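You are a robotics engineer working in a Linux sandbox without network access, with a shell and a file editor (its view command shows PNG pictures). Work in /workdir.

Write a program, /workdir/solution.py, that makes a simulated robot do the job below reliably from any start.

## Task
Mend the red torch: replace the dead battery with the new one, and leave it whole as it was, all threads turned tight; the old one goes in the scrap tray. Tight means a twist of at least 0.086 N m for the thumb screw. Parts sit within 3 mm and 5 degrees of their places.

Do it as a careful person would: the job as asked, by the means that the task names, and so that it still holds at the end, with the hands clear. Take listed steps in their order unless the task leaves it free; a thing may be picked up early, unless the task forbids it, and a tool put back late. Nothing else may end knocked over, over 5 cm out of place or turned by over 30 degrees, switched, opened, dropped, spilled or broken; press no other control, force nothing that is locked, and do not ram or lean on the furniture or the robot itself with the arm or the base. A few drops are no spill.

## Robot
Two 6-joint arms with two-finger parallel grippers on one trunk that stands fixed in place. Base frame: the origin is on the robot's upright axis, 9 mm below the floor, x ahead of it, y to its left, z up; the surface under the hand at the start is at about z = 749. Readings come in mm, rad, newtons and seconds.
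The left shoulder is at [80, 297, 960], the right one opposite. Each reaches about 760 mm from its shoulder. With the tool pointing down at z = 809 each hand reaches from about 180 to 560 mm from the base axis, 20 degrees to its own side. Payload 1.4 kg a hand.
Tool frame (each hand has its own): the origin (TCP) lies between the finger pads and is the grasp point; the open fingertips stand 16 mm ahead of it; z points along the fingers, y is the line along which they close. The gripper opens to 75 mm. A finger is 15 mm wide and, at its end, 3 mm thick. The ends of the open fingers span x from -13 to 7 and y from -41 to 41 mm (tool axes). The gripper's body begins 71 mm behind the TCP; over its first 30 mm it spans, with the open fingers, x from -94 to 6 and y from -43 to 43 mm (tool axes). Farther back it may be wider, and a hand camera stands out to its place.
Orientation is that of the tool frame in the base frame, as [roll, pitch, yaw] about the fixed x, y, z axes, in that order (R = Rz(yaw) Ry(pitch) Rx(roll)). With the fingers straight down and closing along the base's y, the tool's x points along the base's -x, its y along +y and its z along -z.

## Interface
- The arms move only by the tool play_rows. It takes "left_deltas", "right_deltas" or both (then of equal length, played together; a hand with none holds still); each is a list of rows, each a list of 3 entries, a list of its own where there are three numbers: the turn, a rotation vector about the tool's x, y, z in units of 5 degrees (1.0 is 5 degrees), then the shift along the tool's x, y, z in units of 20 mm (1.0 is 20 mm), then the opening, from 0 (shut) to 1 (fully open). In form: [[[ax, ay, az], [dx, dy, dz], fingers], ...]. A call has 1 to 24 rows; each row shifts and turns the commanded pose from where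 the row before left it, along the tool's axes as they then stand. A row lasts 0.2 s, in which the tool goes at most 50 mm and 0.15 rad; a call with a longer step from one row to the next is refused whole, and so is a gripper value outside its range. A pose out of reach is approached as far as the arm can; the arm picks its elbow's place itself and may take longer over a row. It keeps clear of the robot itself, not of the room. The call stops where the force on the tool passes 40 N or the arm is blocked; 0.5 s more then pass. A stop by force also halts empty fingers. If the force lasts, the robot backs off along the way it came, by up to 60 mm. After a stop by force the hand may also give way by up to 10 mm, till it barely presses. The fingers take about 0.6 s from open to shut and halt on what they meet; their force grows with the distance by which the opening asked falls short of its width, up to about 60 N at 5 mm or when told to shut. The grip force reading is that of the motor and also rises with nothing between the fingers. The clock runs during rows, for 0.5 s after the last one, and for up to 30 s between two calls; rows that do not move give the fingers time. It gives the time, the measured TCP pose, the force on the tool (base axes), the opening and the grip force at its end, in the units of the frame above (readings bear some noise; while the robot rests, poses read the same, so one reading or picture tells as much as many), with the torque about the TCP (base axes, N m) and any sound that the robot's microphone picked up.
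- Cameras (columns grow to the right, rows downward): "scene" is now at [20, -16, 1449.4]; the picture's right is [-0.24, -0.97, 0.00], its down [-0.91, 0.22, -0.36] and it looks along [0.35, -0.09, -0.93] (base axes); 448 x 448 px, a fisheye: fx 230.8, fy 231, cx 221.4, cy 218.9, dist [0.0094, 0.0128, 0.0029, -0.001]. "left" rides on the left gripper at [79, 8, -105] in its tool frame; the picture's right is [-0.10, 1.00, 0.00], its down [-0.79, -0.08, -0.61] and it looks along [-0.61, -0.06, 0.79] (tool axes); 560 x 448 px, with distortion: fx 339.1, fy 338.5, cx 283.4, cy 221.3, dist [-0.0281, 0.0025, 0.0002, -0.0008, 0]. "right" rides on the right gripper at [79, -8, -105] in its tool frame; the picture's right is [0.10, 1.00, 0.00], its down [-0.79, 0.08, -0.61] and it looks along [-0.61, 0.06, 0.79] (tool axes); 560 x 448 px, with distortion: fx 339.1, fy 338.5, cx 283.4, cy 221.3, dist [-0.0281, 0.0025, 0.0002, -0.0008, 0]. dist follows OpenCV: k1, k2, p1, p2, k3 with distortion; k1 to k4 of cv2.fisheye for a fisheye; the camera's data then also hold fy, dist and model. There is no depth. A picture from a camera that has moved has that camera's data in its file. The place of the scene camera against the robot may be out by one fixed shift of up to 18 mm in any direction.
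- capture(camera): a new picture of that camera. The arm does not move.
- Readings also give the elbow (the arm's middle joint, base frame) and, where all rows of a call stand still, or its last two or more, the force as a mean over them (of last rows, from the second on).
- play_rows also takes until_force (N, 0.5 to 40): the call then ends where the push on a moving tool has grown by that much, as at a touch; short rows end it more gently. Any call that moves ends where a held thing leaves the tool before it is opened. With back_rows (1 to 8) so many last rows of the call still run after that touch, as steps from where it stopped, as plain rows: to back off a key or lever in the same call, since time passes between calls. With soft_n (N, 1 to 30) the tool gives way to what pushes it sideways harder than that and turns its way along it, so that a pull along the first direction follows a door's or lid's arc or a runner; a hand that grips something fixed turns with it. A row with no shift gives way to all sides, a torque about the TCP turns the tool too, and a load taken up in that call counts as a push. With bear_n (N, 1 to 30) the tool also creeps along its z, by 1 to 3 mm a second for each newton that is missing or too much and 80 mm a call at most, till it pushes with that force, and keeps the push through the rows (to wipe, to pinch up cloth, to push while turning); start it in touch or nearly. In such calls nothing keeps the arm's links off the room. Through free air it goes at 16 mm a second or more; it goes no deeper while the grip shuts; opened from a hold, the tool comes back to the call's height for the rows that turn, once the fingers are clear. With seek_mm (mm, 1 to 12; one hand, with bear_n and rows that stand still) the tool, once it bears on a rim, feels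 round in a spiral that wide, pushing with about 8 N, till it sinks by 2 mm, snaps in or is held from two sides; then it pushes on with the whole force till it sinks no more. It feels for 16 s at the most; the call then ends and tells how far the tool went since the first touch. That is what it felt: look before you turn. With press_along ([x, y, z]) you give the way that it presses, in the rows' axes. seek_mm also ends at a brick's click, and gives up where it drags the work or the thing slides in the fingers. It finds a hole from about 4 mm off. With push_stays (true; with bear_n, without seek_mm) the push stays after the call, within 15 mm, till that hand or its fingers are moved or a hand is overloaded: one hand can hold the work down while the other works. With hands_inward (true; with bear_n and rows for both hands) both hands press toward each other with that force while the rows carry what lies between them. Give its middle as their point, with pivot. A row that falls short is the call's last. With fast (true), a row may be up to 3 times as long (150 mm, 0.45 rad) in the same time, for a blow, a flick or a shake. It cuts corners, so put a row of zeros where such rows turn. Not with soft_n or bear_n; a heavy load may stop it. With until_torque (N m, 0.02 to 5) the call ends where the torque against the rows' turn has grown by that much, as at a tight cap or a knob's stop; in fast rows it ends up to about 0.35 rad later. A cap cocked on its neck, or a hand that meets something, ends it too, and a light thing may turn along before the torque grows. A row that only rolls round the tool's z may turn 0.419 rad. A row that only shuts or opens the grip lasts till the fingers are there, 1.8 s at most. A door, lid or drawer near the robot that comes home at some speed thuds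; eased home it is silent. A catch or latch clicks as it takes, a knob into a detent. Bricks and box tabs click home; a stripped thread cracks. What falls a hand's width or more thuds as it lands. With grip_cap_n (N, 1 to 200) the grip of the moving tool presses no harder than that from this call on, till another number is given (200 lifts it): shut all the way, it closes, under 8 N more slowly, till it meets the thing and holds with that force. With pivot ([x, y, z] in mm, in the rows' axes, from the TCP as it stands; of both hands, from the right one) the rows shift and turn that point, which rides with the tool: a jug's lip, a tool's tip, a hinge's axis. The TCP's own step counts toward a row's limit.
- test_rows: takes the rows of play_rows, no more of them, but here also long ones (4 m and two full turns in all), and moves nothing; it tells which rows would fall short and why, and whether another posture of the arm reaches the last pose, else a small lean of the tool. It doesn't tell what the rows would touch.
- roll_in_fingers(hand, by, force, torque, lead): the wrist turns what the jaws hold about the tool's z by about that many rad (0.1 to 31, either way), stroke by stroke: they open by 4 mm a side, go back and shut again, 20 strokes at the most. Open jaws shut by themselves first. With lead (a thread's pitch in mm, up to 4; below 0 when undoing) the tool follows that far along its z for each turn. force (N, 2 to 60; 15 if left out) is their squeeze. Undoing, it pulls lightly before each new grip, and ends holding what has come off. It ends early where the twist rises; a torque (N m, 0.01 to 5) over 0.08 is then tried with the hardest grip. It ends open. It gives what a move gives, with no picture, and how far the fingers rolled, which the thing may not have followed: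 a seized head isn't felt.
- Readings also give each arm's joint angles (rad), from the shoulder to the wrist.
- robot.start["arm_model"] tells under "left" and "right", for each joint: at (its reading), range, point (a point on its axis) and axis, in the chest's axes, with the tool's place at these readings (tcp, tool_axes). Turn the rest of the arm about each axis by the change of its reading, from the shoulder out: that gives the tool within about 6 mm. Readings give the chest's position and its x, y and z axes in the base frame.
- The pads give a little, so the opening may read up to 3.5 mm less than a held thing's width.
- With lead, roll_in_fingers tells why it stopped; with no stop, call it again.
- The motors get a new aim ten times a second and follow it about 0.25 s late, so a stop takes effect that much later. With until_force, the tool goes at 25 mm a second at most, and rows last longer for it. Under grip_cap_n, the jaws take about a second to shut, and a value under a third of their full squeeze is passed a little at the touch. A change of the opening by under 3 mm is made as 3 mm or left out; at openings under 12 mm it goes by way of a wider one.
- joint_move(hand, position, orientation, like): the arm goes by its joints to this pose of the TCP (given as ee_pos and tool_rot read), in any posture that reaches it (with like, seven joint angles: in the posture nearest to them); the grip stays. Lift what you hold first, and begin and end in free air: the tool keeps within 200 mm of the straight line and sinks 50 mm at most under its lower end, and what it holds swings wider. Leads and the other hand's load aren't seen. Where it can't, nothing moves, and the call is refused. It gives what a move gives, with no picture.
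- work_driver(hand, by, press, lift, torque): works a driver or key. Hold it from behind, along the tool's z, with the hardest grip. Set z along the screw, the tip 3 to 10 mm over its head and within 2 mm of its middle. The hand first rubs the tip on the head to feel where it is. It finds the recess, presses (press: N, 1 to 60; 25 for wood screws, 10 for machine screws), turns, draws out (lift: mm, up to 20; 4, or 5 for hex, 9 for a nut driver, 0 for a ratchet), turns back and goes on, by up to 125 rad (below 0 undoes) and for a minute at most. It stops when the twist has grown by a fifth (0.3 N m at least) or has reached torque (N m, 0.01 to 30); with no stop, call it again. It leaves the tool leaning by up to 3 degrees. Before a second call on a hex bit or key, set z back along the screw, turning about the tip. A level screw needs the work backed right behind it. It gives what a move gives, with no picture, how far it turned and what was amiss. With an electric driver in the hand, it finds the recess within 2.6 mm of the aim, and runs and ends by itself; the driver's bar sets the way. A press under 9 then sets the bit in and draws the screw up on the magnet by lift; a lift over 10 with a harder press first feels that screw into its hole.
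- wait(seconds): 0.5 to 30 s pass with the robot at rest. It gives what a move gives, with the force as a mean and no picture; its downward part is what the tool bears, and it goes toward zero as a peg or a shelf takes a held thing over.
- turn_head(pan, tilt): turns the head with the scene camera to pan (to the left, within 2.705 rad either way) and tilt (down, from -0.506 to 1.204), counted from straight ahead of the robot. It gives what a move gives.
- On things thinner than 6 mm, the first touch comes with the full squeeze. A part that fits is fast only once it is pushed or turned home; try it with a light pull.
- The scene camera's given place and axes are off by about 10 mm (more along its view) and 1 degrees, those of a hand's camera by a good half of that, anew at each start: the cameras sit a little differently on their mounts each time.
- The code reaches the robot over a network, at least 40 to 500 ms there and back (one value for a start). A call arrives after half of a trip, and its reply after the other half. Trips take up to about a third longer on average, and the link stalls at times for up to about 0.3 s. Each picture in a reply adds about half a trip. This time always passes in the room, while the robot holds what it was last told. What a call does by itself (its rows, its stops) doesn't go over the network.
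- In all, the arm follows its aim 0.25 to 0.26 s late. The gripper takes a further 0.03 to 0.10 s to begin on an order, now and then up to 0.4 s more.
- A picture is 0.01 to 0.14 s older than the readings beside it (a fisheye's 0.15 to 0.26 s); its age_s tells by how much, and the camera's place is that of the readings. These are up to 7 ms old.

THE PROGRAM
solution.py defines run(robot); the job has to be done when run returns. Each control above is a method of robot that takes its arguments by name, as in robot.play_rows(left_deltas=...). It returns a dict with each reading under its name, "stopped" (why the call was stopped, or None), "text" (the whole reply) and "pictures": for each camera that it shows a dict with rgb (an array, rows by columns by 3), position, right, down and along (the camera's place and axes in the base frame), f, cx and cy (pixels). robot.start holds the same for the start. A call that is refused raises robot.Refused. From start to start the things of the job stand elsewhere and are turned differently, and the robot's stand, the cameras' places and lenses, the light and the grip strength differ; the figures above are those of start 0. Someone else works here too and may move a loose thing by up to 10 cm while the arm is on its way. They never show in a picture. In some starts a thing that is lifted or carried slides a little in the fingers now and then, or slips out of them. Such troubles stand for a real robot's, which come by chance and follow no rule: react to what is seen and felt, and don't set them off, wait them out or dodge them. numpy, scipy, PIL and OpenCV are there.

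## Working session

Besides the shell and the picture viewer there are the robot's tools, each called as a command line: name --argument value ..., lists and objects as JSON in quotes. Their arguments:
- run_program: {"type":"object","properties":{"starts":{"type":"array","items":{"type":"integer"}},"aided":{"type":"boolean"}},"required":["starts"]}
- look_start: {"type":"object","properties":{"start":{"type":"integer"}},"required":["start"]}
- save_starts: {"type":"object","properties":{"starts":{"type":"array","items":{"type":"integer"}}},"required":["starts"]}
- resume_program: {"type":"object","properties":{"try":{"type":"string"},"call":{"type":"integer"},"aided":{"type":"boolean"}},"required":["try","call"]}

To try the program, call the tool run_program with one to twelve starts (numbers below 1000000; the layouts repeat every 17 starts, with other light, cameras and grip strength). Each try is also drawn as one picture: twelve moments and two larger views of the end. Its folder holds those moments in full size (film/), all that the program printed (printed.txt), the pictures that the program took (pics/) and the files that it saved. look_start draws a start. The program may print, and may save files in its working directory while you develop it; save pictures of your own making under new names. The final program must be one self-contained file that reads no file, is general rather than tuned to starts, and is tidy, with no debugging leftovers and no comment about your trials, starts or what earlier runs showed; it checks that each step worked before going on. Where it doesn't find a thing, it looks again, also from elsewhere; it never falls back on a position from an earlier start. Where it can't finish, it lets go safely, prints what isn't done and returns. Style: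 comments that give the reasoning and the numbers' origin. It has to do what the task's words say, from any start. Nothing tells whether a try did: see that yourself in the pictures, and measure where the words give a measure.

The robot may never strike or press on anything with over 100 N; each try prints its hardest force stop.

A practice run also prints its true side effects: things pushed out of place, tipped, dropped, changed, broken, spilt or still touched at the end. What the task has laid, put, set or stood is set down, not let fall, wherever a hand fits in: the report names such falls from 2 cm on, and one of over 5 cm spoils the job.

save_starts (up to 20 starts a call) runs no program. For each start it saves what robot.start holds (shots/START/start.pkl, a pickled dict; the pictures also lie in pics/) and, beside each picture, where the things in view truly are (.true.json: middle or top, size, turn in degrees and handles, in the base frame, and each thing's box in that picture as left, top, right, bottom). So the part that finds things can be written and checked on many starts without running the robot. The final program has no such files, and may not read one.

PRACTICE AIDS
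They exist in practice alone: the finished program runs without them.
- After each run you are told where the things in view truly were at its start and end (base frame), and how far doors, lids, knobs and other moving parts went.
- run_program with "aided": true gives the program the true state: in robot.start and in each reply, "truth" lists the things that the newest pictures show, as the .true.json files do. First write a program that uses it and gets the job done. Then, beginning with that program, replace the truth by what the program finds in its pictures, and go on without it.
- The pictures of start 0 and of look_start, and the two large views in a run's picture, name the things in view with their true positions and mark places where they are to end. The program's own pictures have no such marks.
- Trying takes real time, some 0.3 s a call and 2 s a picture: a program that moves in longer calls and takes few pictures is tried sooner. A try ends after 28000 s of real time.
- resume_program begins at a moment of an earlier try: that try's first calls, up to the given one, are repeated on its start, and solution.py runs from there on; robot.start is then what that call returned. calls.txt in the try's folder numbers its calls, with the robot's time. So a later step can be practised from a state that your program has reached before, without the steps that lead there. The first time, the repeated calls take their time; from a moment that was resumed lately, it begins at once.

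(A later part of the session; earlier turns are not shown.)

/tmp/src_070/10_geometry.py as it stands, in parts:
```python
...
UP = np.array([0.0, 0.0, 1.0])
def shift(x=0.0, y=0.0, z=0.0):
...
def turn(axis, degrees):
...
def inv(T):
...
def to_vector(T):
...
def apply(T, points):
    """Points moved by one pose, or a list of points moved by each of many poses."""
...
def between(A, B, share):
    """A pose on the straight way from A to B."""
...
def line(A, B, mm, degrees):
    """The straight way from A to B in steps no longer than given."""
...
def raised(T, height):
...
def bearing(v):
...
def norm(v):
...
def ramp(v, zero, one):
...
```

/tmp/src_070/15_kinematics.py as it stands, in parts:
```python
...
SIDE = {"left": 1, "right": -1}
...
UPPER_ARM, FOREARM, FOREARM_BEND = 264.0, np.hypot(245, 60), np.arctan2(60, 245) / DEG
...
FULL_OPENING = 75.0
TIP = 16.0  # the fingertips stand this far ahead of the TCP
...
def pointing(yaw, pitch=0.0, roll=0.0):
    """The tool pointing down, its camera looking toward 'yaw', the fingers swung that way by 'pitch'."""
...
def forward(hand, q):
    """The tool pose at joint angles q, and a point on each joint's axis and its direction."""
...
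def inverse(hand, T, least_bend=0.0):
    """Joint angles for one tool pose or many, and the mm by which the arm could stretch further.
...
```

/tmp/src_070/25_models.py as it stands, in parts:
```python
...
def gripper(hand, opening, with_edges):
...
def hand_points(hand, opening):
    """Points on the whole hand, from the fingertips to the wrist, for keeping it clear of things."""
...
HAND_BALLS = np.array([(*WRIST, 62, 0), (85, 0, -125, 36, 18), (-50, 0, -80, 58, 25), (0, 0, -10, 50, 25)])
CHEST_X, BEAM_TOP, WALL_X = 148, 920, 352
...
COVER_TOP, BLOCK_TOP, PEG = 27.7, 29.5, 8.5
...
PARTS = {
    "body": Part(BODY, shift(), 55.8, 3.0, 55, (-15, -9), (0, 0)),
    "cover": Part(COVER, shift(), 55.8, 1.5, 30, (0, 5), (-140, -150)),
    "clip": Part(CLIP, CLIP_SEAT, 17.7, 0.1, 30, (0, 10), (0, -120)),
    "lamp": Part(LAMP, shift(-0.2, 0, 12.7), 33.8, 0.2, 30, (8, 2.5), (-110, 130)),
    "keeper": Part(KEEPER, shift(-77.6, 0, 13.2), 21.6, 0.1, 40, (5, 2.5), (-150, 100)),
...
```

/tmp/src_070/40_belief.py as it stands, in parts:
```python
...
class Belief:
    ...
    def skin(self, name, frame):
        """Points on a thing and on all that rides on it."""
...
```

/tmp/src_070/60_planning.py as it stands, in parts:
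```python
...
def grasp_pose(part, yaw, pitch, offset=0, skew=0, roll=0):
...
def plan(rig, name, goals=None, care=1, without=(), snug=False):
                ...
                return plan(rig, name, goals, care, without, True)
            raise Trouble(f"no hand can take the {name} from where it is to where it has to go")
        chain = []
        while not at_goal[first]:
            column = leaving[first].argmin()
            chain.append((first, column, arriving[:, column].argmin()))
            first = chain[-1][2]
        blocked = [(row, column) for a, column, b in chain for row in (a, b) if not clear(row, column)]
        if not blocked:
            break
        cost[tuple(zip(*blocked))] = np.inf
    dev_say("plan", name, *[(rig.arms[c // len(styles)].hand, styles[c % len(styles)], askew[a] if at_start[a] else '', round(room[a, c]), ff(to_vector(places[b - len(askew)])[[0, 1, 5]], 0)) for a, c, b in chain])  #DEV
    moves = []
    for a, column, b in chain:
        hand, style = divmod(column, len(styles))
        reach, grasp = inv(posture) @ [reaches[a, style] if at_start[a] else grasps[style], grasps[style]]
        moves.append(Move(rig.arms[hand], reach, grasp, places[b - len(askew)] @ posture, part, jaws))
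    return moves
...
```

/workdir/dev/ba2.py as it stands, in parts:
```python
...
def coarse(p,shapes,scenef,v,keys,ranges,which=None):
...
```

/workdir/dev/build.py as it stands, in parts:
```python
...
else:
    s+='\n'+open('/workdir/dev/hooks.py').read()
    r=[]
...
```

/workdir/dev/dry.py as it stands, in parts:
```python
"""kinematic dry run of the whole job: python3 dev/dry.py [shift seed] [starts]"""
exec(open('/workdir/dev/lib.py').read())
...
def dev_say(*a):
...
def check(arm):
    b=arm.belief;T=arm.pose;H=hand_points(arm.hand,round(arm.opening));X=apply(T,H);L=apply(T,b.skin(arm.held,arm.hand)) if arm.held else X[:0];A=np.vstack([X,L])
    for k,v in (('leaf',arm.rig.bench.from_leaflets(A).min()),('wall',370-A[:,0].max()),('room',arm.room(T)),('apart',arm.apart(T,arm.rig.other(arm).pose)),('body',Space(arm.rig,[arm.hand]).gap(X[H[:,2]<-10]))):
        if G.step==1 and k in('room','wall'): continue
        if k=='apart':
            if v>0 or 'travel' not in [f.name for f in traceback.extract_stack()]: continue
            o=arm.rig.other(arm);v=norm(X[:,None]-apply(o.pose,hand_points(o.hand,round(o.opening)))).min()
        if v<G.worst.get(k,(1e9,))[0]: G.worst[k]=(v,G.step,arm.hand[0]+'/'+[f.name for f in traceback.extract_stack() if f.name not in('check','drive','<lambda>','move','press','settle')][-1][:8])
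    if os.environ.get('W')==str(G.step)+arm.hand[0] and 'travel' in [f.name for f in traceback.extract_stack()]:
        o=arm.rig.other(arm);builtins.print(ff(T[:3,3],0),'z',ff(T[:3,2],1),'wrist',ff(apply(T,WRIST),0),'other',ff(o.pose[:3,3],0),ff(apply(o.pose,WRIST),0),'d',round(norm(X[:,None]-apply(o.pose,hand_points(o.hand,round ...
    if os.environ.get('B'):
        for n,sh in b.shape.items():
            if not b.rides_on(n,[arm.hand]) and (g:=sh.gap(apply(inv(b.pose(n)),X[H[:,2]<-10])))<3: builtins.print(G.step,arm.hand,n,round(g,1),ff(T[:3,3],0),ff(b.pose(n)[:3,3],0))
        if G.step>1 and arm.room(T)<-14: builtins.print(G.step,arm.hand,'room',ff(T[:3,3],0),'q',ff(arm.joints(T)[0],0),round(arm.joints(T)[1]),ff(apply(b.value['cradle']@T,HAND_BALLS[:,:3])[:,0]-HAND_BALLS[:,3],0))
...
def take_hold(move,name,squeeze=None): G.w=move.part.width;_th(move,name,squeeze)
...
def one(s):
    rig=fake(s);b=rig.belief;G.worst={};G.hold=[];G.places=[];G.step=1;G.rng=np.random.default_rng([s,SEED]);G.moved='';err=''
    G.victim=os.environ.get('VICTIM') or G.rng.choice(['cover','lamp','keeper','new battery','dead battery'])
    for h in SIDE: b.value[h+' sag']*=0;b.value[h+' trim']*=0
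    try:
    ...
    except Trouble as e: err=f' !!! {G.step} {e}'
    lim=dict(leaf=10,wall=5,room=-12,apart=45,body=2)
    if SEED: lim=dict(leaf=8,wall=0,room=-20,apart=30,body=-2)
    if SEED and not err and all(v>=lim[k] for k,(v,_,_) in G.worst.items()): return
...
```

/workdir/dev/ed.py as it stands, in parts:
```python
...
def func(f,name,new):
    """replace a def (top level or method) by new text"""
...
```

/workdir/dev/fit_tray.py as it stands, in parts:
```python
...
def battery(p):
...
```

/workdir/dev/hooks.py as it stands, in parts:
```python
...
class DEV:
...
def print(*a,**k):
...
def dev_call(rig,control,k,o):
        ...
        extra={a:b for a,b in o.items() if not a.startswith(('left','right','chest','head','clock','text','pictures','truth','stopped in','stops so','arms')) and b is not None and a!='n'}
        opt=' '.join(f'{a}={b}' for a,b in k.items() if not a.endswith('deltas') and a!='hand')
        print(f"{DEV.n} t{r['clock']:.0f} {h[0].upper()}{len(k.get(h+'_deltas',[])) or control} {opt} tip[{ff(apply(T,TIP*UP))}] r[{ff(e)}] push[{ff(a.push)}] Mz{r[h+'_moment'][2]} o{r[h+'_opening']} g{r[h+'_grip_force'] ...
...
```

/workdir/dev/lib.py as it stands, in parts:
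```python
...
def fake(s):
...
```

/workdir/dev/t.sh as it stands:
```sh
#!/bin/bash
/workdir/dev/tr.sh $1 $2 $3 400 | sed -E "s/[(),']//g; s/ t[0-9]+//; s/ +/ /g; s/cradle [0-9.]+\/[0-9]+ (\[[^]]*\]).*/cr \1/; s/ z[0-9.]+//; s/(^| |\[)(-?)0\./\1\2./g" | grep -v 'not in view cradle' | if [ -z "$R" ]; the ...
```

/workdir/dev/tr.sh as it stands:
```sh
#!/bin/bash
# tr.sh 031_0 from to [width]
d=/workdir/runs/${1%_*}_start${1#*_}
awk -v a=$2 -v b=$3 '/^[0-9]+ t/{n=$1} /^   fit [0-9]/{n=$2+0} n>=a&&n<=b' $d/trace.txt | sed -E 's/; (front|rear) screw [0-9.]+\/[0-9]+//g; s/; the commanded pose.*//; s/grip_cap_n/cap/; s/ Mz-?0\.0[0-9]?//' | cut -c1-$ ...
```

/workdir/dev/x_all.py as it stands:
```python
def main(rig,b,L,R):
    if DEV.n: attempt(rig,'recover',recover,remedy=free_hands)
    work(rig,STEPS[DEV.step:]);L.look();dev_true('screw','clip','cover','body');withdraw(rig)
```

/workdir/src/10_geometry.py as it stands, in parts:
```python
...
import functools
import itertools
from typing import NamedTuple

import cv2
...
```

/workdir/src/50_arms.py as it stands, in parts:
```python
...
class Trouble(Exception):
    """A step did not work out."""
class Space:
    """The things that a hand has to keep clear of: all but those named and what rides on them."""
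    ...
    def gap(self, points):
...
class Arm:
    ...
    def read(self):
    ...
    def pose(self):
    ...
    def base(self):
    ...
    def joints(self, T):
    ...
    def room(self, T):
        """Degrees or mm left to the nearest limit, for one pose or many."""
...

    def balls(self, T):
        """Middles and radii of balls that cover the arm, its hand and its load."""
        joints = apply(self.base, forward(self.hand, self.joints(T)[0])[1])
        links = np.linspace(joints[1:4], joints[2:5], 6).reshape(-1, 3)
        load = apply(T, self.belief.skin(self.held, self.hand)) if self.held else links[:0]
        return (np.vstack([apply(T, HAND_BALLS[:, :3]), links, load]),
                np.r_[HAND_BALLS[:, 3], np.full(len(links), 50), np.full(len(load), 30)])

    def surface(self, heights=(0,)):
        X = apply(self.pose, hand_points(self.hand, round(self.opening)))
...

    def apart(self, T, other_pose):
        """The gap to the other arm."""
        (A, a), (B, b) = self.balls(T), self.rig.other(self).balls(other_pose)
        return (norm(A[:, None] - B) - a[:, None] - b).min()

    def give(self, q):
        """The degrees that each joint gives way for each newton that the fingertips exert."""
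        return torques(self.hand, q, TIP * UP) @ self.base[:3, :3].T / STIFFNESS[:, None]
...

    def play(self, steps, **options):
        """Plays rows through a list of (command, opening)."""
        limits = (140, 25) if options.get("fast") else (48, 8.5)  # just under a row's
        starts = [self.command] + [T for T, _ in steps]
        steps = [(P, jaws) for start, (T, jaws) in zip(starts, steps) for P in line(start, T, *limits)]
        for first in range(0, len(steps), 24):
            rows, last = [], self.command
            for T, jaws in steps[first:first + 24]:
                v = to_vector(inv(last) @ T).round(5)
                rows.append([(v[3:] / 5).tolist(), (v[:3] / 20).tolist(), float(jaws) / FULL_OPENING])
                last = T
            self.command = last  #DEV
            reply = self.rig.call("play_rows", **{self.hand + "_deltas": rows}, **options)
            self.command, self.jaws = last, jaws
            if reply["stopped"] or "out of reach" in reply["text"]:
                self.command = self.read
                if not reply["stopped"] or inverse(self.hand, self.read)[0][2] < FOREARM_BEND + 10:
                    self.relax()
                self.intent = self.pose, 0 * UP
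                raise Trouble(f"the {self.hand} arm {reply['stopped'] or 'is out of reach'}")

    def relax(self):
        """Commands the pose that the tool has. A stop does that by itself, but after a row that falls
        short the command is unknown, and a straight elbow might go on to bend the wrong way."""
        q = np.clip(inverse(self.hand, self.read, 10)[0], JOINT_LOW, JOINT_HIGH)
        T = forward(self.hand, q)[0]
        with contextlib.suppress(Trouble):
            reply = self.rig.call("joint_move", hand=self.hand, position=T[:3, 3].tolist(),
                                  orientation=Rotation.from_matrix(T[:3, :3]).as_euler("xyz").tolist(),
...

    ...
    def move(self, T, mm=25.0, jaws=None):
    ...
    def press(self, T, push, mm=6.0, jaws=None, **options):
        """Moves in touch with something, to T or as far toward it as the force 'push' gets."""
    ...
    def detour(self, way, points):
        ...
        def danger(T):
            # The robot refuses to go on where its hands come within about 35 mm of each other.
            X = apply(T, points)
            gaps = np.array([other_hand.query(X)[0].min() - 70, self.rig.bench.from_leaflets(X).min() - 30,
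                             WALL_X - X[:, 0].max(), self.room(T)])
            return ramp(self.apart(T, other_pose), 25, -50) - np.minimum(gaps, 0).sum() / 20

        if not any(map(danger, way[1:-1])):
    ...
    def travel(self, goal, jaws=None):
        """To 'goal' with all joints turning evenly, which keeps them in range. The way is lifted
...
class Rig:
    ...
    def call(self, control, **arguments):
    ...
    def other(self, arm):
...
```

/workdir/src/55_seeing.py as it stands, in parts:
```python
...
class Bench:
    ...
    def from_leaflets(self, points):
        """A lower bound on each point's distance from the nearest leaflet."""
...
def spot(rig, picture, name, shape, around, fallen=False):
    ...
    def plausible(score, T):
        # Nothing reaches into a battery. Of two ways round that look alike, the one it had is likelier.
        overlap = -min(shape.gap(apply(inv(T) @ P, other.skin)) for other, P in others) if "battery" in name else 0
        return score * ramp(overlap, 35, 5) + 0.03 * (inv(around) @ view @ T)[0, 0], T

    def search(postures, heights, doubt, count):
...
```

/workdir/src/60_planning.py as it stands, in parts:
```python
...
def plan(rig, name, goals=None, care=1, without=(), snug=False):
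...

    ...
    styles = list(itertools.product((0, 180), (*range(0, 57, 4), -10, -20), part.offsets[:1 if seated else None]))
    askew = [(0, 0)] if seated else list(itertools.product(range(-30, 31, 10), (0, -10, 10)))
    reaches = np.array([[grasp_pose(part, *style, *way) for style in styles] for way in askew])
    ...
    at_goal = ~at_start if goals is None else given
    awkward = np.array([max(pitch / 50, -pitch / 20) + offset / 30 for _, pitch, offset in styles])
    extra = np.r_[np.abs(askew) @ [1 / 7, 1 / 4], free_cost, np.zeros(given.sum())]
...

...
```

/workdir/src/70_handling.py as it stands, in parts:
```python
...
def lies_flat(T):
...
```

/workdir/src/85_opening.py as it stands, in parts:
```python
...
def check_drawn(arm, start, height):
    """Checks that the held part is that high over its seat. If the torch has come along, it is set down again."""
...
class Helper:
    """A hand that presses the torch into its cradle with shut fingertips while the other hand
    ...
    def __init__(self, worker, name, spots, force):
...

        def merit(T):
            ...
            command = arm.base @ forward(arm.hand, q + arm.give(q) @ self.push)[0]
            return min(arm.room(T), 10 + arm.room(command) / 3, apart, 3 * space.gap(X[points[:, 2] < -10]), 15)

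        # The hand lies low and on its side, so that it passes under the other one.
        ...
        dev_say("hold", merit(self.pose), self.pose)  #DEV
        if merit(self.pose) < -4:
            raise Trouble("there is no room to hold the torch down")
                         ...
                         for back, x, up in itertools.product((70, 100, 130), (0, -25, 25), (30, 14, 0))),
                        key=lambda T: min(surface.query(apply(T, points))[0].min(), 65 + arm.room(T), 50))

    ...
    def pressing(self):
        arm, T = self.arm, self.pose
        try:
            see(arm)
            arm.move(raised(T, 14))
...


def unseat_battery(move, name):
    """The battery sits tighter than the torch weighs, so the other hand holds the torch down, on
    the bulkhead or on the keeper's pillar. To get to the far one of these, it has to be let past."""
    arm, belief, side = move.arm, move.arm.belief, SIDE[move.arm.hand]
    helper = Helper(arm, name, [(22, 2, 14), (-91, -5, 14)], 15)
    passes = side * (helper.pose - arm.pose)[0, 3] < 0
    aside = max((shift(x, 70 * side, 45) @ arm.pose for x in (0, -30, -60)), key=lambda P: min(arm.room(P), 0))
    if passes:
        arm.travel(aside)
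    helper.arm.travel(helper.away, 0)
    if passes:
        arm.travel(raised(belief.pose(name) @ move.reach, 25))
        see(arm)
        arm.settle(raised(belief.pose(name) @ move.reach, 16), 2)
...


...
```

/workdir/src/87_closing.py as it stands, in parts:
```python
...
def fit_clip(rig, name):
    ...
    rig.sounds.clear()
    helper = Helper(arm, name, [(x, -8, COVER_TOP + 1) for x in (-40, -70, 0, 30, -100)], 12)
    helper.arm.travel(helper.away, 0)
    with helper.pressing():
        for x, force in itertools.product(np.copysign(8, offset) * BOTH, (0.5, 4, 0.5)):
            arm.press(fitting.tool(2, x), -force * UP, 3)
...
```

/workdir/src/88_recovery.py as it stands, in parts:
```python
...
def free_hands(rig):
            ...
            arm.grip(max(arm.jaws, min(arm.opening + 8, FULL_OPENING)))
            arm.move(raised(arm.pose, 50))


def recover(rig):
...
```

View /tmp/m.png

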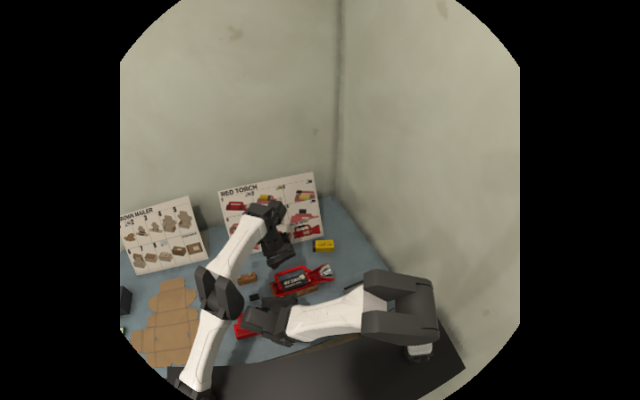

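```bash
cd /workdir && cat > /tmp/h.py <<'EOF'
exec(open('/workdir/dev/lib.py').read())
import multiprocessing
def one(s):
    rig=fake(s);b=rig.belief;name='dead battery';out=f'{s:3d}'
    for h in SIDE: b.value[h+' sag']*=0;b.value[h+' trim']*=0
    for n in ('cover','lamp','keeper','clip','front screw','rear screw'): del b.shape[n]
    arm,L=rig.right,rig.left;space,points=Space(rig,[]),hand_points('right',0)
    space.things += [(b.shape[name], inv(raised(b.pose(name), h))) for h in (25, 50)]
    oh=gripper('left',44,False);push=-15*UP
    ways=list(itertools.product((58,50,43,35),(90,110,70,45,20),range(-48,49,8),(1,-1)));p=apply(b.pose('body'),(22,2,14))
    Ts=np.array([shift(*p)@pointing(bearing(p-arm.shoulder)+sw,le)@turn('z',si*ro)@shift(0,0,-TIP) for le,ro,sw,si in ways])
    r=arm.room(Ts);keep=np.flatnonzero(r>-2);M=[]
    for i in keep:
        T=Ts[i];q=arm.joints(T)[0];c=arm.base@forward('right',q+arm.give(q)@push)[0]
        M.append([r[i],10+arm.room(c)/3,3*space.gap(apply(T,points)[points[:,2]<-10])])
    M=np.array(M)
    for pitch in (0,12,24,36):
        W=b.pose(name)@grasp_pose(PARTS[name],0,pitch)
        ap=np.array([min(oh.gap(apply(inv(raised(W,h))@Ts[i],points)) for h in (-15,0,20,40)) if m.min()>-3 else -9 for i,m in zip(keep,M)])
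        A=np.c_[M,ap];k=np.minimum(A.min(1),15).argmax();out+=f' | L{L.room(W):3.0f} {min(A[k].min(),15):3.0f}{"rcsa"[A[k].argmin()]} '+','.join(map(str,ways[keep[k]])).ljust(13)
    return out
with multiprocessing.Pool(2) as p:
    for r in p.imap(one,[0,170,1,2,3,4,5,6,176,7,8,9,179,213,10,180,11,12,13,14,184,15,16,220]): builtins.print(r,flush=True)
EOF
OMP_NUM_THREADS=1 python3 /tmp/h.py
```

```text
  0 | L 40   1a 58,70,48,1    | L 42   9a 50,90,48,1    | L 30  15c 58,110,8,1    | L 18  15s 58,90,-8,1   
170 | L 39   1a 58,70,48,1    | L 48  11a 58,70,48,1    | L 33  15c 58,110,8,1    | L 20  15c 58,90,0,1    
  1 | L 40   1a 58,70,48,1    | L 48  10a 58,70,48,1    | L 34  15c 58,110,8,1    | L 22  15s 58,90,0,1    
  2 | L 21  -2a 58,110,32,1   | L 45   9a 58,70,48,1    | L 53  15a 58,110,24,1   | L 37  15s 58,90,16,1   
  3 | L 37  -1a 58,70,48,1    | L 48   9a 58,70,40,1    | L 34  15c 58,110,16,1   | L 21  15s 58,90,8,1    
  4 | L 24  -2a 58,110,24,1   | L 46   9a 58,70,40,1    | L 52  15a 58,110,16,1   | L 37  15s 58,90,8,1    
  5 | L 40   1a 58,70,48,1    | L 27  10a 58,45,48,1    | L 14  15a 58,110,8,1    | L  2  15c 58,90,0,1    
  6 | L 24  -2a 58,110,24,1   | L 47   9a 58,70,40,1    | L 52  15a 58,110,16,1   | L 36  15s 58,90,8,1    
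176 | L 44   1a 58,70,48,1    | L 38  11a 58,70,48,1    | L 24  15c 58,110,8,1    | L 11  15c 58,90,0,1    
  7 | L 36  -1a 58,110,24,1   | L 50   9a 58,70,40,1    | L 34  15c 58,110,16,1   | L 20  15c 58,90,8,1    
  8 | L 45   1a 58,70,48,1    | L 30  11a 58,70,48,1    | L 17  15c 58,110,8,1    | L  4  15c 58,90,8,1    
  9 | L 45   1a 58,70,48,1    | L 37  10a 58,45,48,1    | L 23  15c 58,110,8,1    | L 11  15c 58,90,8,1    
179 | L 16  -2a 58,110,16,1   | L 40   9a 58,70,32,1    | L 58  15a 58,110,8,1    | L 47  15s 58,90,0,1    
213 | L 32   1a 58,70,48,1    | L 51  10a 58,45,48,1    | L 42  15a 58,110,8,1    | L 29  15s 58,90,0,1    
 10 | L-24   3a 58,70,48,1    | L 16  11a 58,70,32,1    | L 49  15c 58,45,32,1    | L 63  15c 58,45,32,1   
180 | L 39   1a 58,70,48,1    | L 25  10a 58,45,48,1    | L 12  15a 58,110,8,1    | L  0  15c 58,90,0,1    
 11 | L 36   1a 58,70,48,1    | L 53  11a 58,70,48,1    | L 40  15c 58,110,8,1    | L 27  15s 58,90,0,1    
 12 | L 24  -2a 58,110,24,1   | L 46   9a 58,70,40,1    | L 52  15a 58,110,16,1   | L 37  15s 58,90,8,1    
 13 | L 29  -1a 58,110,32,1   | L 50   9a 58,70,48,1    | L 47  15a 58,110,24,1   | L 32  15s 58,90,16,1   
 14 | L 34  -2a 58,110,24,1   | L 53   9a 58,70,40,1    | L 39  15a 58,110,16,1   | L 25  15s 58,90,8,1    
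184 | L 45  -0a 58,70,48,1    | L 35   9a 58,70,40,1    | L 21  15a 58,110,8,1    | L  8  15c 58,90,8,1    
 15 | L 15  -2a 58,110,32,1   | L 45   9a 58,70,48,1    | L 55  15a 58,110,24,1   | L 39  15s 58,90,16,1   
 16 | L 38  -2a 58,110,24,1   | L 46   9a 58,70,40,1    | L 31  15a 58,110,16,1   | L 17  15s 58,90,8,1    
220 | L -8   2a 58,70,48,1    | L 31  12a 50,70,48,1    | L 50  15s 58,45,32,1    | L 59  15s 58,45,32,1   
```

```bash
cd /workdir && cat > /tmp/e.py <<'EOF'
from dev.ed import *
sub('55','''        # Nothing reaches into a battery. Of two ways round that look alike, the one it had is likelier.
        overlap = -min(shape.gap(apply(inv(T) @ P, other.skin)) for other, P in others) if "battery" in name else 0
        return score * ramp(overlap, 35, 5) + 0.03 * (inv(around) @ view @ T)[0, 0], T
''','''        """A thing rests on something, nothing reaches into a battery, and what lay flat seldom tips.
        Of two ways round that look alike, the one that it had is likelier."""
        gap = min(shape.gap(apply(inv(T) @ P, other.skin)) for other, P in others)
        score *= ramp(min(gap, apply(view @ T, shape.points)[:, 2].min()), 60, 6)
        score *= ramp(gap, -35, -5) if "battery" in name else 1
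        score *= 0.87 if lies_flat(around) and not lies_flat(view @ T) else 1
        return score + 0.03 * (inv(around) @ view @ T)[0, 0], T
''')
sub('60','''    askew = [(0, 0)] if seated''','''    if seated and name == "dead battery":
        styles = [(0, 24, 0), (0, 28, 0)]  # leaning back, the hand leaves the bulkhead to the other one
    askew = [(0, 0)] if seated''')
func('85','unseat_battery','''
def unseat_battery(move, name):
    """The battery sits tighter than the torch weighs, so the other hand presses on the bulkhead."""
    arm, helper = move.arm, Helper(move.arm, name, [(22, 2, 14)], 15)
    take_hold(move, name)
    with helper.pressing():
        T = arm.pose
        for height in (10, 20, 30, 45, 60, 75, 90):
            arm.press(raised(T, height), 0 * UP, 4)
            if arm.pose[2, 3] > T[2, 3] + 34:
                break
    check_drawn(arm, T, 25)
''')
sub('85','''        arm, T = self.arm, self.pose
''','''        arm, T = self.arm, self.pose
        arm.travel(self.away, 0)
''')
sub('87','''    helper = Helper(arm, name, [(x, -8, COVER_TOP + 1) for x in (-40, -70, 0, 30, -100)], 12)
    helper.arm.travel(helper.away, 0)
    with helper.pressing():
''','''    with Helper(arm, name, [(x, -8, COVER_TOP + 1) for x in (-40, 0, -70, 30)], 12).pressing():
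''')
sub('85','65 + arm.room(T), 50','50 + arm.room(T), 50')
sub('50','''    def apart(self, T, other_pose):
        """The gap to the other arm."""
        (A, a), (B, b) = self.balls(T), self.rig.other(self).balls(other_pose)
        return (norm(A[:, None] - B) - a[:, None] - b).min()
''','''    def apart(self, T, other_pose):
        """The gap between the arms, but for that between their hands, for which the balls are too coarse."""
        (A, a), (B, b) = self.balls(T), self.rig.other(self).balls(other_pose)
        gaps = norm(A[:, None] - B) - a[:, None] - b
        gaps[:len(HAND_BALLS), :len(HAND_BALLS)] = np.inf
        return gaps.min()
''')
sub('50','''            gaps = np.array([other_hand.query(X)[0].min() - 70, self.rig.bench.from_leaflets(X).min() - 30,
                             WALL_X - X[:, 0].max(), self.room(T)])
            return ramp(self.apart(T, other_pose), 25, -50) - np.minimum(gaps, 0).sum() / 20
''','''            gaps = [other_hand.query(X)[0].min() - 70, self.apart(T, other_pose) - 55,
                    self.rig.bench.from_leaflets(X).min() - 30, WALL_X - X[:, 0].max(), self.room(T)]
            return -np.minimum(gaps, 0).sum() / 20
''')
sub('50','''            # The robot refuses to go on where its hands come within about 35 mm of each other.
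''','''            # The robot refuses to go on where its arms come within 35 to 45 mm of each other.
''')
sub('85','''            return min(arm.room(T), 10 + arm.room(command) / 3, apart, 3 * space.gap(X[points[:, 2] < -10]), 15)
''','''            return min(arm.room(T), 10 + arm.room(command) / 3, apart, arm.apart(T, worker.pose) / 3,
                       3 * space.gap(X[points[:, 2] < -10]), 15)
''')
sub('dev/dry.py',"('apart',arm.apart(T,arm.rig.other(arm).pose)),","('links',arm.apart(T,arm.rig.other(arm).pose)),('apart',norm((T-arm.rig.other(arm).pose)[:3,3])-300),")
sub('dev/dry.py',"lim=dict(leaf=10,","lim=dict(links=35,leaf=10,")
sub('dev/dry.py',"lim=dict(leaf=8,","lim=dict(links=25,leaf=8,")
EOF
PYTHONPATH=. python3 /tmp/e.py; OMP_NUM_THREADS=1 python3 dev/dry.py 0
```

```text
0 cL-32,11 lL-10,13 kL-2,-9 nR4,-17 h[15, 6] links-62@7l/unseat_b
170 cL-30,17 lL-10,13 kL-6,-9 nR4,-15 h[15, 6] links-64@7l/unseat_b
1 cL-2,-15 lL-4,15 kL-12,9 nR-20,-1 h[15, 6] links-65@7l/unseat_b
2 cL-18,-7 lL-30,17 kL-8,-9 dL4,-15 nR-2,-17 h[15, 6] links-64@7l/unseat_b
3 cL-2,-15 lL-10,15 kL-20,3 h[15, 6] links-64@7l/unseat_b
4 cL-22,-7 lL-8,-11 kL-24,17 dL4,-15 nR2,-13 h[15, 6] links-65@7l/unseat_b
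5 cL4,-15 lL-30,17 kL-18,3 nL22,-17 h[15, 6] links-65@7l/unseat_b
6 cL-4,-15 lL-10,15 kL-30,11 dL-18,-1 nL-18,-1 h[15, 6] links-66@7l/unseat_b
176 cL-2,-15 lL-10,15 kL0,15 h[15, 6] links-64@7l/unseat_b
7 cL0,-13 lL-12,13 kL-20,3 h[-11]  !!! 7 there is no room to hold the torch down
8 cL8,-15 lL-12,15 kL10,11 h[]  !!! 7 no hand can take the dead battery from where it is to where it has to go
9 cL-34,13 lL-6,13 kL-6,-9 nR4,-13 h[15, 6] leaf2@11l/travel links-63@7l/unseat_b
179 cL-34,13 lL-20,1 kL-14,-9 dL2,-13 nR4,-15 h[15, 6] leaf10@14l/grip links-65@7l/unseat_b
213 cL-34,13 lL-8,-11 kL-20,3 dL4,-15 nR4,-15 h[15, 6] links-65@7l/unseat_b
10 cL-18,-9 lL-32,5 kL-18,3 dL2,-13 nR2,-11 h[15, 6] links-53@7l/unseat_b
180 cL0,-13 lL16,9 kL-12,11 nL22,-1 h[15, 6] links-65@7l/unseat_b
11 cL-16,-9 lL-10,15 kL-4,-9 nR4,-15 h[15, 6] links-64@7l/unseat_b
12 cL-20,-7 lL-10,15 kL-8,-9 dL4,-15 nL2,-15 h[15, 6] links-65@7l/unseat_b
13 cL-4,-15 lL-10,15 kL-24,17 dL-18,-1 nL-18,-1 h[15, 6] links-64@7l/unseat_b
14 cL-4,-15 lL-32,9 kL-22,17 dL-20,-1 nR-22,-5 h[15, 6] links-65@7l/unseat_b
184 cL-30,17 lL-4,-11 kL-22,17 nL6,-13 h[15, 6] leaf6@4l/travel links-66@7l/unseat_b room-16@5l/travel
15 cL-22,-9 lL-6,-17 kL-30,17 dL4,-15 nR-2,-9 h[15, 6] links-65@7l/unseat_b
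16 cL-2,-15 lL-10,13 kL0,13 h[15, 6] leaf7@8l/reach_fo links-65@7l/unseat_b
220 cL-2,-15 lL-28,3 kL-34,9 dL-20,-5 nR-20,-5 h[15, 6] links-55@7l/unseat_b
```

```bash
cd /workdir && OMP_NUM_THREADS=1 python3 dev/fallen.py 057_8:273:new 057_8:308:new 059_2:238:cover 068_118:412:cover 070_0:274:dead 070_0:277:dead 070_0:280:dead 070_8:253:dead
```

```text
057_8:273:new True seen -32 1 47 yaw 1 lean 31 | true -31 2 48 yaw 1 tilt 31 49s
057_8:308:new True seen 218 -149 22 yaw 7 lean 90 | true 220 -147 22 yaw 6 tilt 90 5s
059_2:238:cover True seen -114 -47 43 yaw -20 lean 44 | true -114 -49 48 yaw -21 tilt 45 63s
068_118:412:cover True seen 3 17 55 yaw -0 lean 0 | true 4 16 60 yaw 0 tilt 0 66s
070_0:274:dead False seen 42 -149 13 yaw 0 lean 3 | true -34 -188 15 yaw 1 tilt 0 45s
070_0:277:dead True seen -38 -187 20 yaw 1 lean 9 | true -34 -188 15 yaw 1 tilt 0 48s
070_0:280:dead True seen -40 -181 3 yaw 0 lean 90 | true -34 -188 15 yaw 1 tilt 0 48s
070_8:253:dead True seen -30 0 45 yaw 1 lean 4 | true -28 0 42 yaw 1 tilt 5 35s
```

```bash
cd /workdir && cat > /tmp/e.py <<'EOF'
from dev.ed import *
sub('55','''        score *= ramp(min(gap, apply(view @ T, shape.points)[:, 2].min()), 60, 6)
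        score *= ramp(gap, -35, -5) if "battery" in name else 1
''','''        height = apply(view @ T, shape.points)[:, 2].min()
        score *= ramp(min(gap, height), 60, 6) * ramp(min(gap if "battery" in name else 0, height), -35, -5)
''')
sub('55','nothing reaches into a battery, and','nothing sinks into the bench or a battery, and')
sub('55',''' seldom tips.
        Of two ways''','''
        seldom tips. Of two ways''')
func('50','balls','''
    def balls(self, T):
        """Middles and radii of balls that cover the arm's links (the first 18), its hand and its load."""
        joints = apply(self.base, forward(self.hand, self.joints(T)[0])[1])
        links = np.linspace(joints[1:4], joints[2:5], 6).reshape(-1, 3)
        load = apply(T, self.belief.skin(self.held, self.hand)) if self.held else links[:0]
        return (np.vstack([links, apply(T, HAND_BALLS[:, :3]), load]),
                np.r_[np.full(len(links), 50), HAND_BALLS[:, 3], np.full(len(load), 30)])
''')
func('50','apart','''
    def apart(self, T, other_pose, hands=True):
        """The gap between the arms. That between the hands can be left out: their balls are coarse."""
        (A, a), (B, b) = self.balls(T), self.rig.other(self).balls(other_pose)
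        gaps = norm(A[:, None] - B) - a[:, None] - b
        return gaps.min() if hands else min(gaps[:18].min(), gaps[:, :18].min())
''')
sub('50','self.apart(T, other_pose) - 55','self.apart(T, other_pose, False) - 55')
sub('85','arm.apart(T, worker.pose) / 3','arm.apart(T, worker.pose, False) / 3')
sub('85','''        if merit(self.pose) < -4:''','''        dev_say("parts", arm.room(self.pose), arm.apart(self.pose, worker.pose, False), [round(sh.gap(apply(P @ self.pose, points[points[:, 2] < -10]))) for sh, P in space.things], list(belief.shape))  #DEV
        if merit(self.pose) < -4:''')
sub('dev/dry.py',"('links',arm.apart(T,arm.rig.other(arm).pose))","('links',arm.apart(T,arm.rig.other(arm).pose,False))")
EOF
PYTHONPATH=. python3 /tmp/e.py; V=1 OMP_NUM_THREADS=1 python3 dev/dry.py 0 7 | grep "hold\|parts\|cL"; V=1 OMP_NUM_THREADS=1 python3 dev/dry.py 0 8 | grep "plan\|cL"; sed -i '/dev_say("parts"/d' src/85_opening.py
```

```text
7 cL0,-13 lL-12,13 kL-20,3 h[-11]  !!! 7 there is no room to hold the torch down
hold -10.755224001797998 [[-0.78  0.33  0.53 13.45]
parts 32.427772388142344 -8.427718093510634 [34, 10, 38, 40, 40, 12, 40, 40, 40, 40, 40, 40, 40, 40, -4, -2] ['cradle', 'body', 'cover', 'lamp', 'keeper', 'dead battery', 'clip', 'front screw', 'rear screw', 'block', 'tray', 'new battery']
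8 cL8,-15 lL-12,15 kL10,11 h[]  !!! 7 no hand can take the dead battery from where it is to where it has to go
plan new battery ('left', (0, 0, 0), (0, 0), 37, '-34 -0 0')
plan cover ('left', (0, 0, 0), (0, 0), 42, '80 -150 0')
plan new battery ('left', (0, 0, 0), (0, 0), 37, '-34 -0 0')
plan lamp ('left', (0, 0, 0), (0, 0), 39, '-120 150 -60')
plan new battery ('left', (0, 0, 0), (0, 0), 37, '-34 -0 0')
plan keeper ('left', (0, 0, 0), (0, 0), 35, '100 110 90')
```

```bash
cd /workdir && cat > /tmp/e.py <<'EOF'
from dev.ed import *
sub('60','''        styles = [(0, 24, 0), (0, 28, 0)]  # leaning back, the hand leaves the bulkhead to the other one
''','''        styles = [(0, pitch, 0) for pitch in range(20, 57, 4)]  # leaning back leaves the bulkhead to the other hand
''')
sub('60','''        if not blocked:
''','''        if blocked and os.environ.get("V"): dev_say("blocked", name, [(r, rig.arms[c // len(styles)].hand, styles[c % len(styles)], given[r]) for r, c in blocked])  #DEV
        if not blocked:
''')
EOF
PYTHONPATH=. python3 /tmp/e.py; V=1 OMP_NUM_THREADS=1 python3 dev/dry.py 0 7 | grep "hold\|plan dead\|cL"; V=1 OMP_NUM_THREADS=1 python3 dev/dry.py 0 8 > /tmp/o.txt; grep "plan dead\|cL" /tmp/o.txt; grep "blocked dead" /tmp/o.txt | tail -8;  sed -i '/dev_say("blocked"/d' src/60_planning.py; grep "plan dead" runs/070_start8/trace.txt | head -4
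```

```text
7 cL0,-13 lL-12,13 kL-20,3 h[15, 15] 
plan dead battery ('left', (0, 20, 0), (0, 0), 39, '40 -130 0') ('right', (0, 20, 0), '', 31, '195 -127 0')
plan dead battery ('left', (0, 36, 0), (0, 0), 20, '195 -127 0')
plan dead battery ('left', (0, 36, 0), (0, 0), 20, '195 -127 0')
plan dead battery ('left', (0, 36, 0), (0, 0), 20, '195 -127 0')
hold 15 [[ -0.99  -0.05  -0.09  23.4 ]
hold 15 [[  1.     0.05  -0.07 -38.82]
8 cL8,-15 lL-12,15 kL10,11 dL18,-7 h[15, 15] 
plan dead battery ('left', (0, 20, 0), (0, 0), 21, '60 -130 0') ('right', (0, 36, 0), '', 15, '235 52 41')
plan dead battery ('left', (0, 20, 0), (0, 0), 21, '180 -70 0') ('right', (0, 36, 0), '', 35, '235 52 41')
plan dead battery ('left', (0, 20, 0), (0, 0), 21, '180 -70 0') ('right', (0, 36, 0), '', 35, '235 52 41')
plan dead battery ('left', (0, 20, 0), (0, 0), 21, '180 -70 0') ('right', (0, 36, 0), '', 35, '235 52 41')
plan dead battery ('right', (0, 32, 0), (0, 0), 37, '235 52 41')
blocked dead battery [(np.int64(136), 'left', (0, 48, 0), np.False_), (np.int64(142), 'left', (0, 48, 0), np.True_)]
blocked dead battery [(np.int64(136), 'left', (0, 52, 0), np.False_), (np.int64(142), 'left', (0, 52, 0), np.True_)]
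blocked dead battery [(np.int64(136), 'left', (0, 56, 0), np.False_), (np.int64(142), 'left', (0, 56, 0), np.True_)]
blocked dead battery [(np.int64(9), 'left', (0, 36, 0), np.False_), (np.int64(162), 'left', (0, 36, 0), np.True_)]
blocked dead battery [(np.int64(9), 'right', (0, 36, 0), np.False_)]
blocked dead battery [(np.int64(162), 'left', (0, 32, 0), np.True_)]
blocked dead battery [(np.int64(9), 'left', (0, 40, 0), np.False_), (np.int64(162), 'left', (0, 40, 0), np.True_)]
blocked dead battery [(np.int64(9), 'right', (0, 40, 0), np.False_)]
   > plan dead battery ('left', (0, 0, 0), (0, 0), 42, '60 -110 0') ('right', (0, 32, 0), '', 17, '235 49 42')
   > plan dead battery ('left', (0, 16, 0), (0, 0), 26, '160 -190 0') ('right', (0, 32, 0), '', 31, '235 49 42')
   > plan dead battery ('left', (0, 16, 0), (0, 0), 26, '160 -190 0') ('right', (0, 32, 0), '', 31, '235 49 42')
   > plan dead battery ('left', (0, 12, 0), (0, 0), 31, '160 -190 0') ('right', (0, 32, 0), '', 31, '235 49 42')
```

```bash
cd /workdir && cat > /tmp/e.py <<'EOF'
from dev.ed import *
sub('60','''    if seated and name == "dead battery":
        styles = [(0, pitch, 0) for pitch in range(20, 57, 4)]  # leaning back leaves the bulkhead to the other hand
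''','''    best = 0
    if seated and name == "dead battery":  # a hand that leans back leaves the bulkhead to the other one
        styles, best = [(0, pitch, 0) for pitch in range(12, 57, 4)], 24
''')
sub('60','max(pitch / 50, -pitch / 20)','max((pitch - best) / 50, (best - pitch) / 20)')
EOF
PYTHONPATH=. python3 /tmp/e.py; OMP_NUM_THREADS=1 python3 dev/dry.py 0;  python3 dev/build.py dev/x_all.py
```

```text
0 cL-32,11 lL-10,13 kL-2,-9 nR4,-17 h[15, 15] 
170 cL-30,17 lL-10,13 kL-6,-9 nR4,-15 h[15, 15] 
1 cL-2,-15 lL-4,15 kL-12,9 nR-20,-1 h[15, 15] 
2 cL-18,-7 lL-30,17 kL-8,-9 dL4,-15 nR-2,-17 h[15, 15] 
3 cL-2,-15 lL-10,15 kL-20,3 h[15, 15] 
4 cL-22,-7 lL-8,-11 kL-24,17 dL4,-15 nR2,-13 h[15, 15] 
5 cL4,-15 lL-30,17 kL-18,3 nL22,-17 h[15, 15] 
6 cL-4,-15 lL-10,15 kL-30,11 dL-18,-1 nL-18,-1 h[15, 15] 
176 cL-2,-15 lL-10,15 kL0,15 h[15, 15] 
7 cL0,-13 lL-12,13 kL-20,3 h[15, 15] 
8 cL8,-15 lL-12,15 kL10,11 dL18,-7 h[15, 15] 
9 cL-34,13 lL-6,13 kL-6,-9 nR4,-13 h[15, 15] leaf2@11l/travel
179 cL-34,13 lL-20,1 kL-14,-9 dL2,-13 nR4,-15 h[15, 15] leaf10@14l/grip
213 cL-34,13 lL-8,-11 kL-20,3 dL4,-15 nR4,-15 h[15, 15] 
10 cL-18,-9 lL-32,5 kL-18,3 dL2,-13 nR2,-11 h[15, 15] 
180 cL0,-13 lL16,9 kL-12,11 nL22,-1 h[15, 15] 
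11 cL-16,-9 lL-10,15 kL-4,-9 nR4,-15 h[15, 15] 
12 cL-20,-7 lL-10,15 kL-8,-9 dL4,-15 nL2,-15 h[15, 15] 
13 cL-4,-15 lL-10,15 kL-24,17 nL-18,-1 h[15, 15] 
14 cL-4,-15 lL-22,1 kL-22,17 nL-34,13 h[15, 15] 
184 cL-30,17 lL-4,-11 kL-22,17 nL6,-13 h[15, 15] leaf6@4l/travel room-16@5l/travel
15 cL-22,-9 lL-6,-17 kL-30,17 dL4,-15 nR-2,-9 h[15, 15] 
16 cL-2,-15 lL-10,13 kL0,13 h[15, 15] leaf7@8l/reach_fo
220 cL-2,-15 lL-28,3 kL-34,9 nR-20,-5 h[15, 15] apart44@7l/travel
```

```bash
cd /workdir && cat > /tmp/e.py <<'EOF'
from dev.ed import *
func('50','play','''
    def play(self, steps, **options):
        """Plays rows through a list of (command, opening)."""
        limits = (140, 25) if options.get("fast") else (48, 8.5)  # just under a row's
        starts = [self.command] + [T for T, _ in steps]
        steps = [(P, jaws) for start, (T, jaws) in zip(starts, steps) for P in line(start, T, *limits)]
        for first in range(0, len(steps), 24):
            rows, poses = [], [self.command]
            for T, jaws in steps[first:first + 24]:
                v = to_vector(inv(poses[-1]) @ T).round(5)
                rows.append([(v[3:] / 5).tolist(), (v[:3] / 20).tolist(), float(jaws) / FULL_OPENING])
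                poses.append(T)
            self.command = poses[-1]  #DEV
            reply = self.rig.call("play_rows", **{self.hand + "_deltas": rows}, **options)
            self.command, self.jaws = poses[-1], jaws
            short = re.search(r"out of reach.*?row (\\d+).*?short by ([\\d.]+) mm", reply["text"])
            if reply["stopped"]:
                self.command = self.read
            elif short:
                A, B = poses[int(short[1]) - 1:][:2]
                self.command = between(B, A, min(float(short[2]) / (norm((B - A)[:3, 3]) + 0.1), 1))
            else:
                continue
            if short or inverse(self.hand, self.read)[0][2] < FOREARM_BEND + 10:
                self.relax()
            self.intent = self.pose, 0 * UP
            raise Trouble(f"the {self.hand} arm {reply['stopped'] or 'is out of reach'}")
''')
sub('50','short the command is unknown, and','short the command is uncertain, and')
sub('10','import itertools\n','import itertools\nimport re\n')
sub('88','''            arm.move(raised(arm.pose, 50))
''','''            arm.move(raised(arm.pose, 50))
        arm.relax()
''')
sub('dev/hooks.py',"if not a.endswith('deltas') and a!='hand')","if not a.endswith('deltas') and a not in('hand','position','orientation','like'))")
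EOF
PYTHONPATH=. python3 /tmp/e.py; python3 dev/build.py dev/x_all.py; dev/t.sh 070_5 418 450 130 | grep -v " cr \["
```

```text
418 L1 tip[-.1 1.0 54.7] push[.4 -.4 1.6] o55.6 g27 
419 L1 tip[3.3 2.1 57.0] push[.0 -.2 .7] o55.6 g28 
420 L1 tip[3.5 1.4 57.1] push[.0 -.2 .7] o55.6 g27 
 > hover -1.5 .0 14.7 .1 .3 -.0
421 L3 tip[3.8 1.4 50.9] push[.1 -.1 -.4] o55.6 g28 
 > down 8.48
422 L2 tip[4.5 1.7 47.0] push[.3 -.1 -.5] o55.6 g28 
 > down 4.58
423 L2 tip[4.5 2.0 46.5] push[1.2 .2 -4.4] o55.6 g27 
 > down 4.07
424 L24 tip[2.4 2.2 46.9] push[.5 .0 -1.9] o55.6 g27 
425 L2 tip[3.4 1.4 46.5] push[1.4 .3 -4.7] o55.6 g27 
 > rubbed 4.02
426 L3 tip[2.8 2.0 46.4] push[.9 .3 -6.2] o55.6 g27 
427 L1 tip[3.2 2.5 46.9] push[.0 .0 -.2] o55.6 g27 
428 L2 tip[3.1 2.9 46.9] push[.1 .0 -.2] o69.7 g0 
429 L2 tip[.8 3.0 91.9] push[.4 -.1 -.3] o69.7 g0 
 fit 430l .91 cover .91/327 [-2.9 -.1 4.4 -3.3 .2 .4]
 > off seat cover True -2.4 -.2 3.9 -2.9 .3 .5
Trying to put the cover back: the cover isnt on its seat.
 > at lay_in
== SNAP 430 trouble 756 s
431 L2 tip[.2 3.8 91.9] push[.2 -.2 -.5] o74.8 g0 
432 L3 tip[-1.1 4.1 141.0] push[-.1 .0 .6] o74.8 g0 
 > slid 2.8
 > plan cover left 0 0 0 0 0 40 3 0 -0
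433 L6 tip[-1.8 .7 115.6] push[.1 -.2 .8] o66.0 g0 
435 L2 tip[.5 1.4 88.6] push[.3 .1 .1] o66.0 g0 
437 L4 tip[.1 1.3 49.5] push[.0 .0 -.0] o66.0 g0 
438 L2 cap=30 tip[-.7 .6 48.5] push[.1 .1 .5] o55.6 g26 
439 L3 tip[-.8 .8 97.0] push[.0 -.0 1.2] o55.6 g26 
440 L4 tip[3.1 .7 82.1] push[.1 .2 -1.6] o55.6 g27 
 fit 441l .79 cover .79/294 [-.0 -.1 -.1 -.2 .6 .1]
442 L2 tip[1.2 1.4 62.3] push[.1 .2 -.0] o55.6 g26 
443 L1 tip[1.0 1.2 61.7] push[.0 -.1 .4] o55.6 g26 
444 L1 tip[2.6 1.5 63.6] push[.0 -.0 -.7] o55.6 g27 
445 L1 tip[2.8 2.4 62.5] push[-.1 -.1 -.0] o55.6 g26 
 fit 446l .74 cover .74/308 [.1 -.0 -.0 -.0 .1 -.0]
447 L1 tip[3.0 1.0 61.0] push[-.1 .0 -.4] o55.6 g26 
448 L1 tip[2.1 1.7 61.1] push[-.0 .1 -.4] o55.6 g26 
449 L1 tip[1.5 1.5 60.2] push[-.1 -.1 .2] o55.6 g26 
 > hover -.2 .4 15.8 .2 -.1 .1
450 L3 tip[-.4 .2 52.1] push[.4 .1 -.0] o55.6 g26 
 > down 7.72
```

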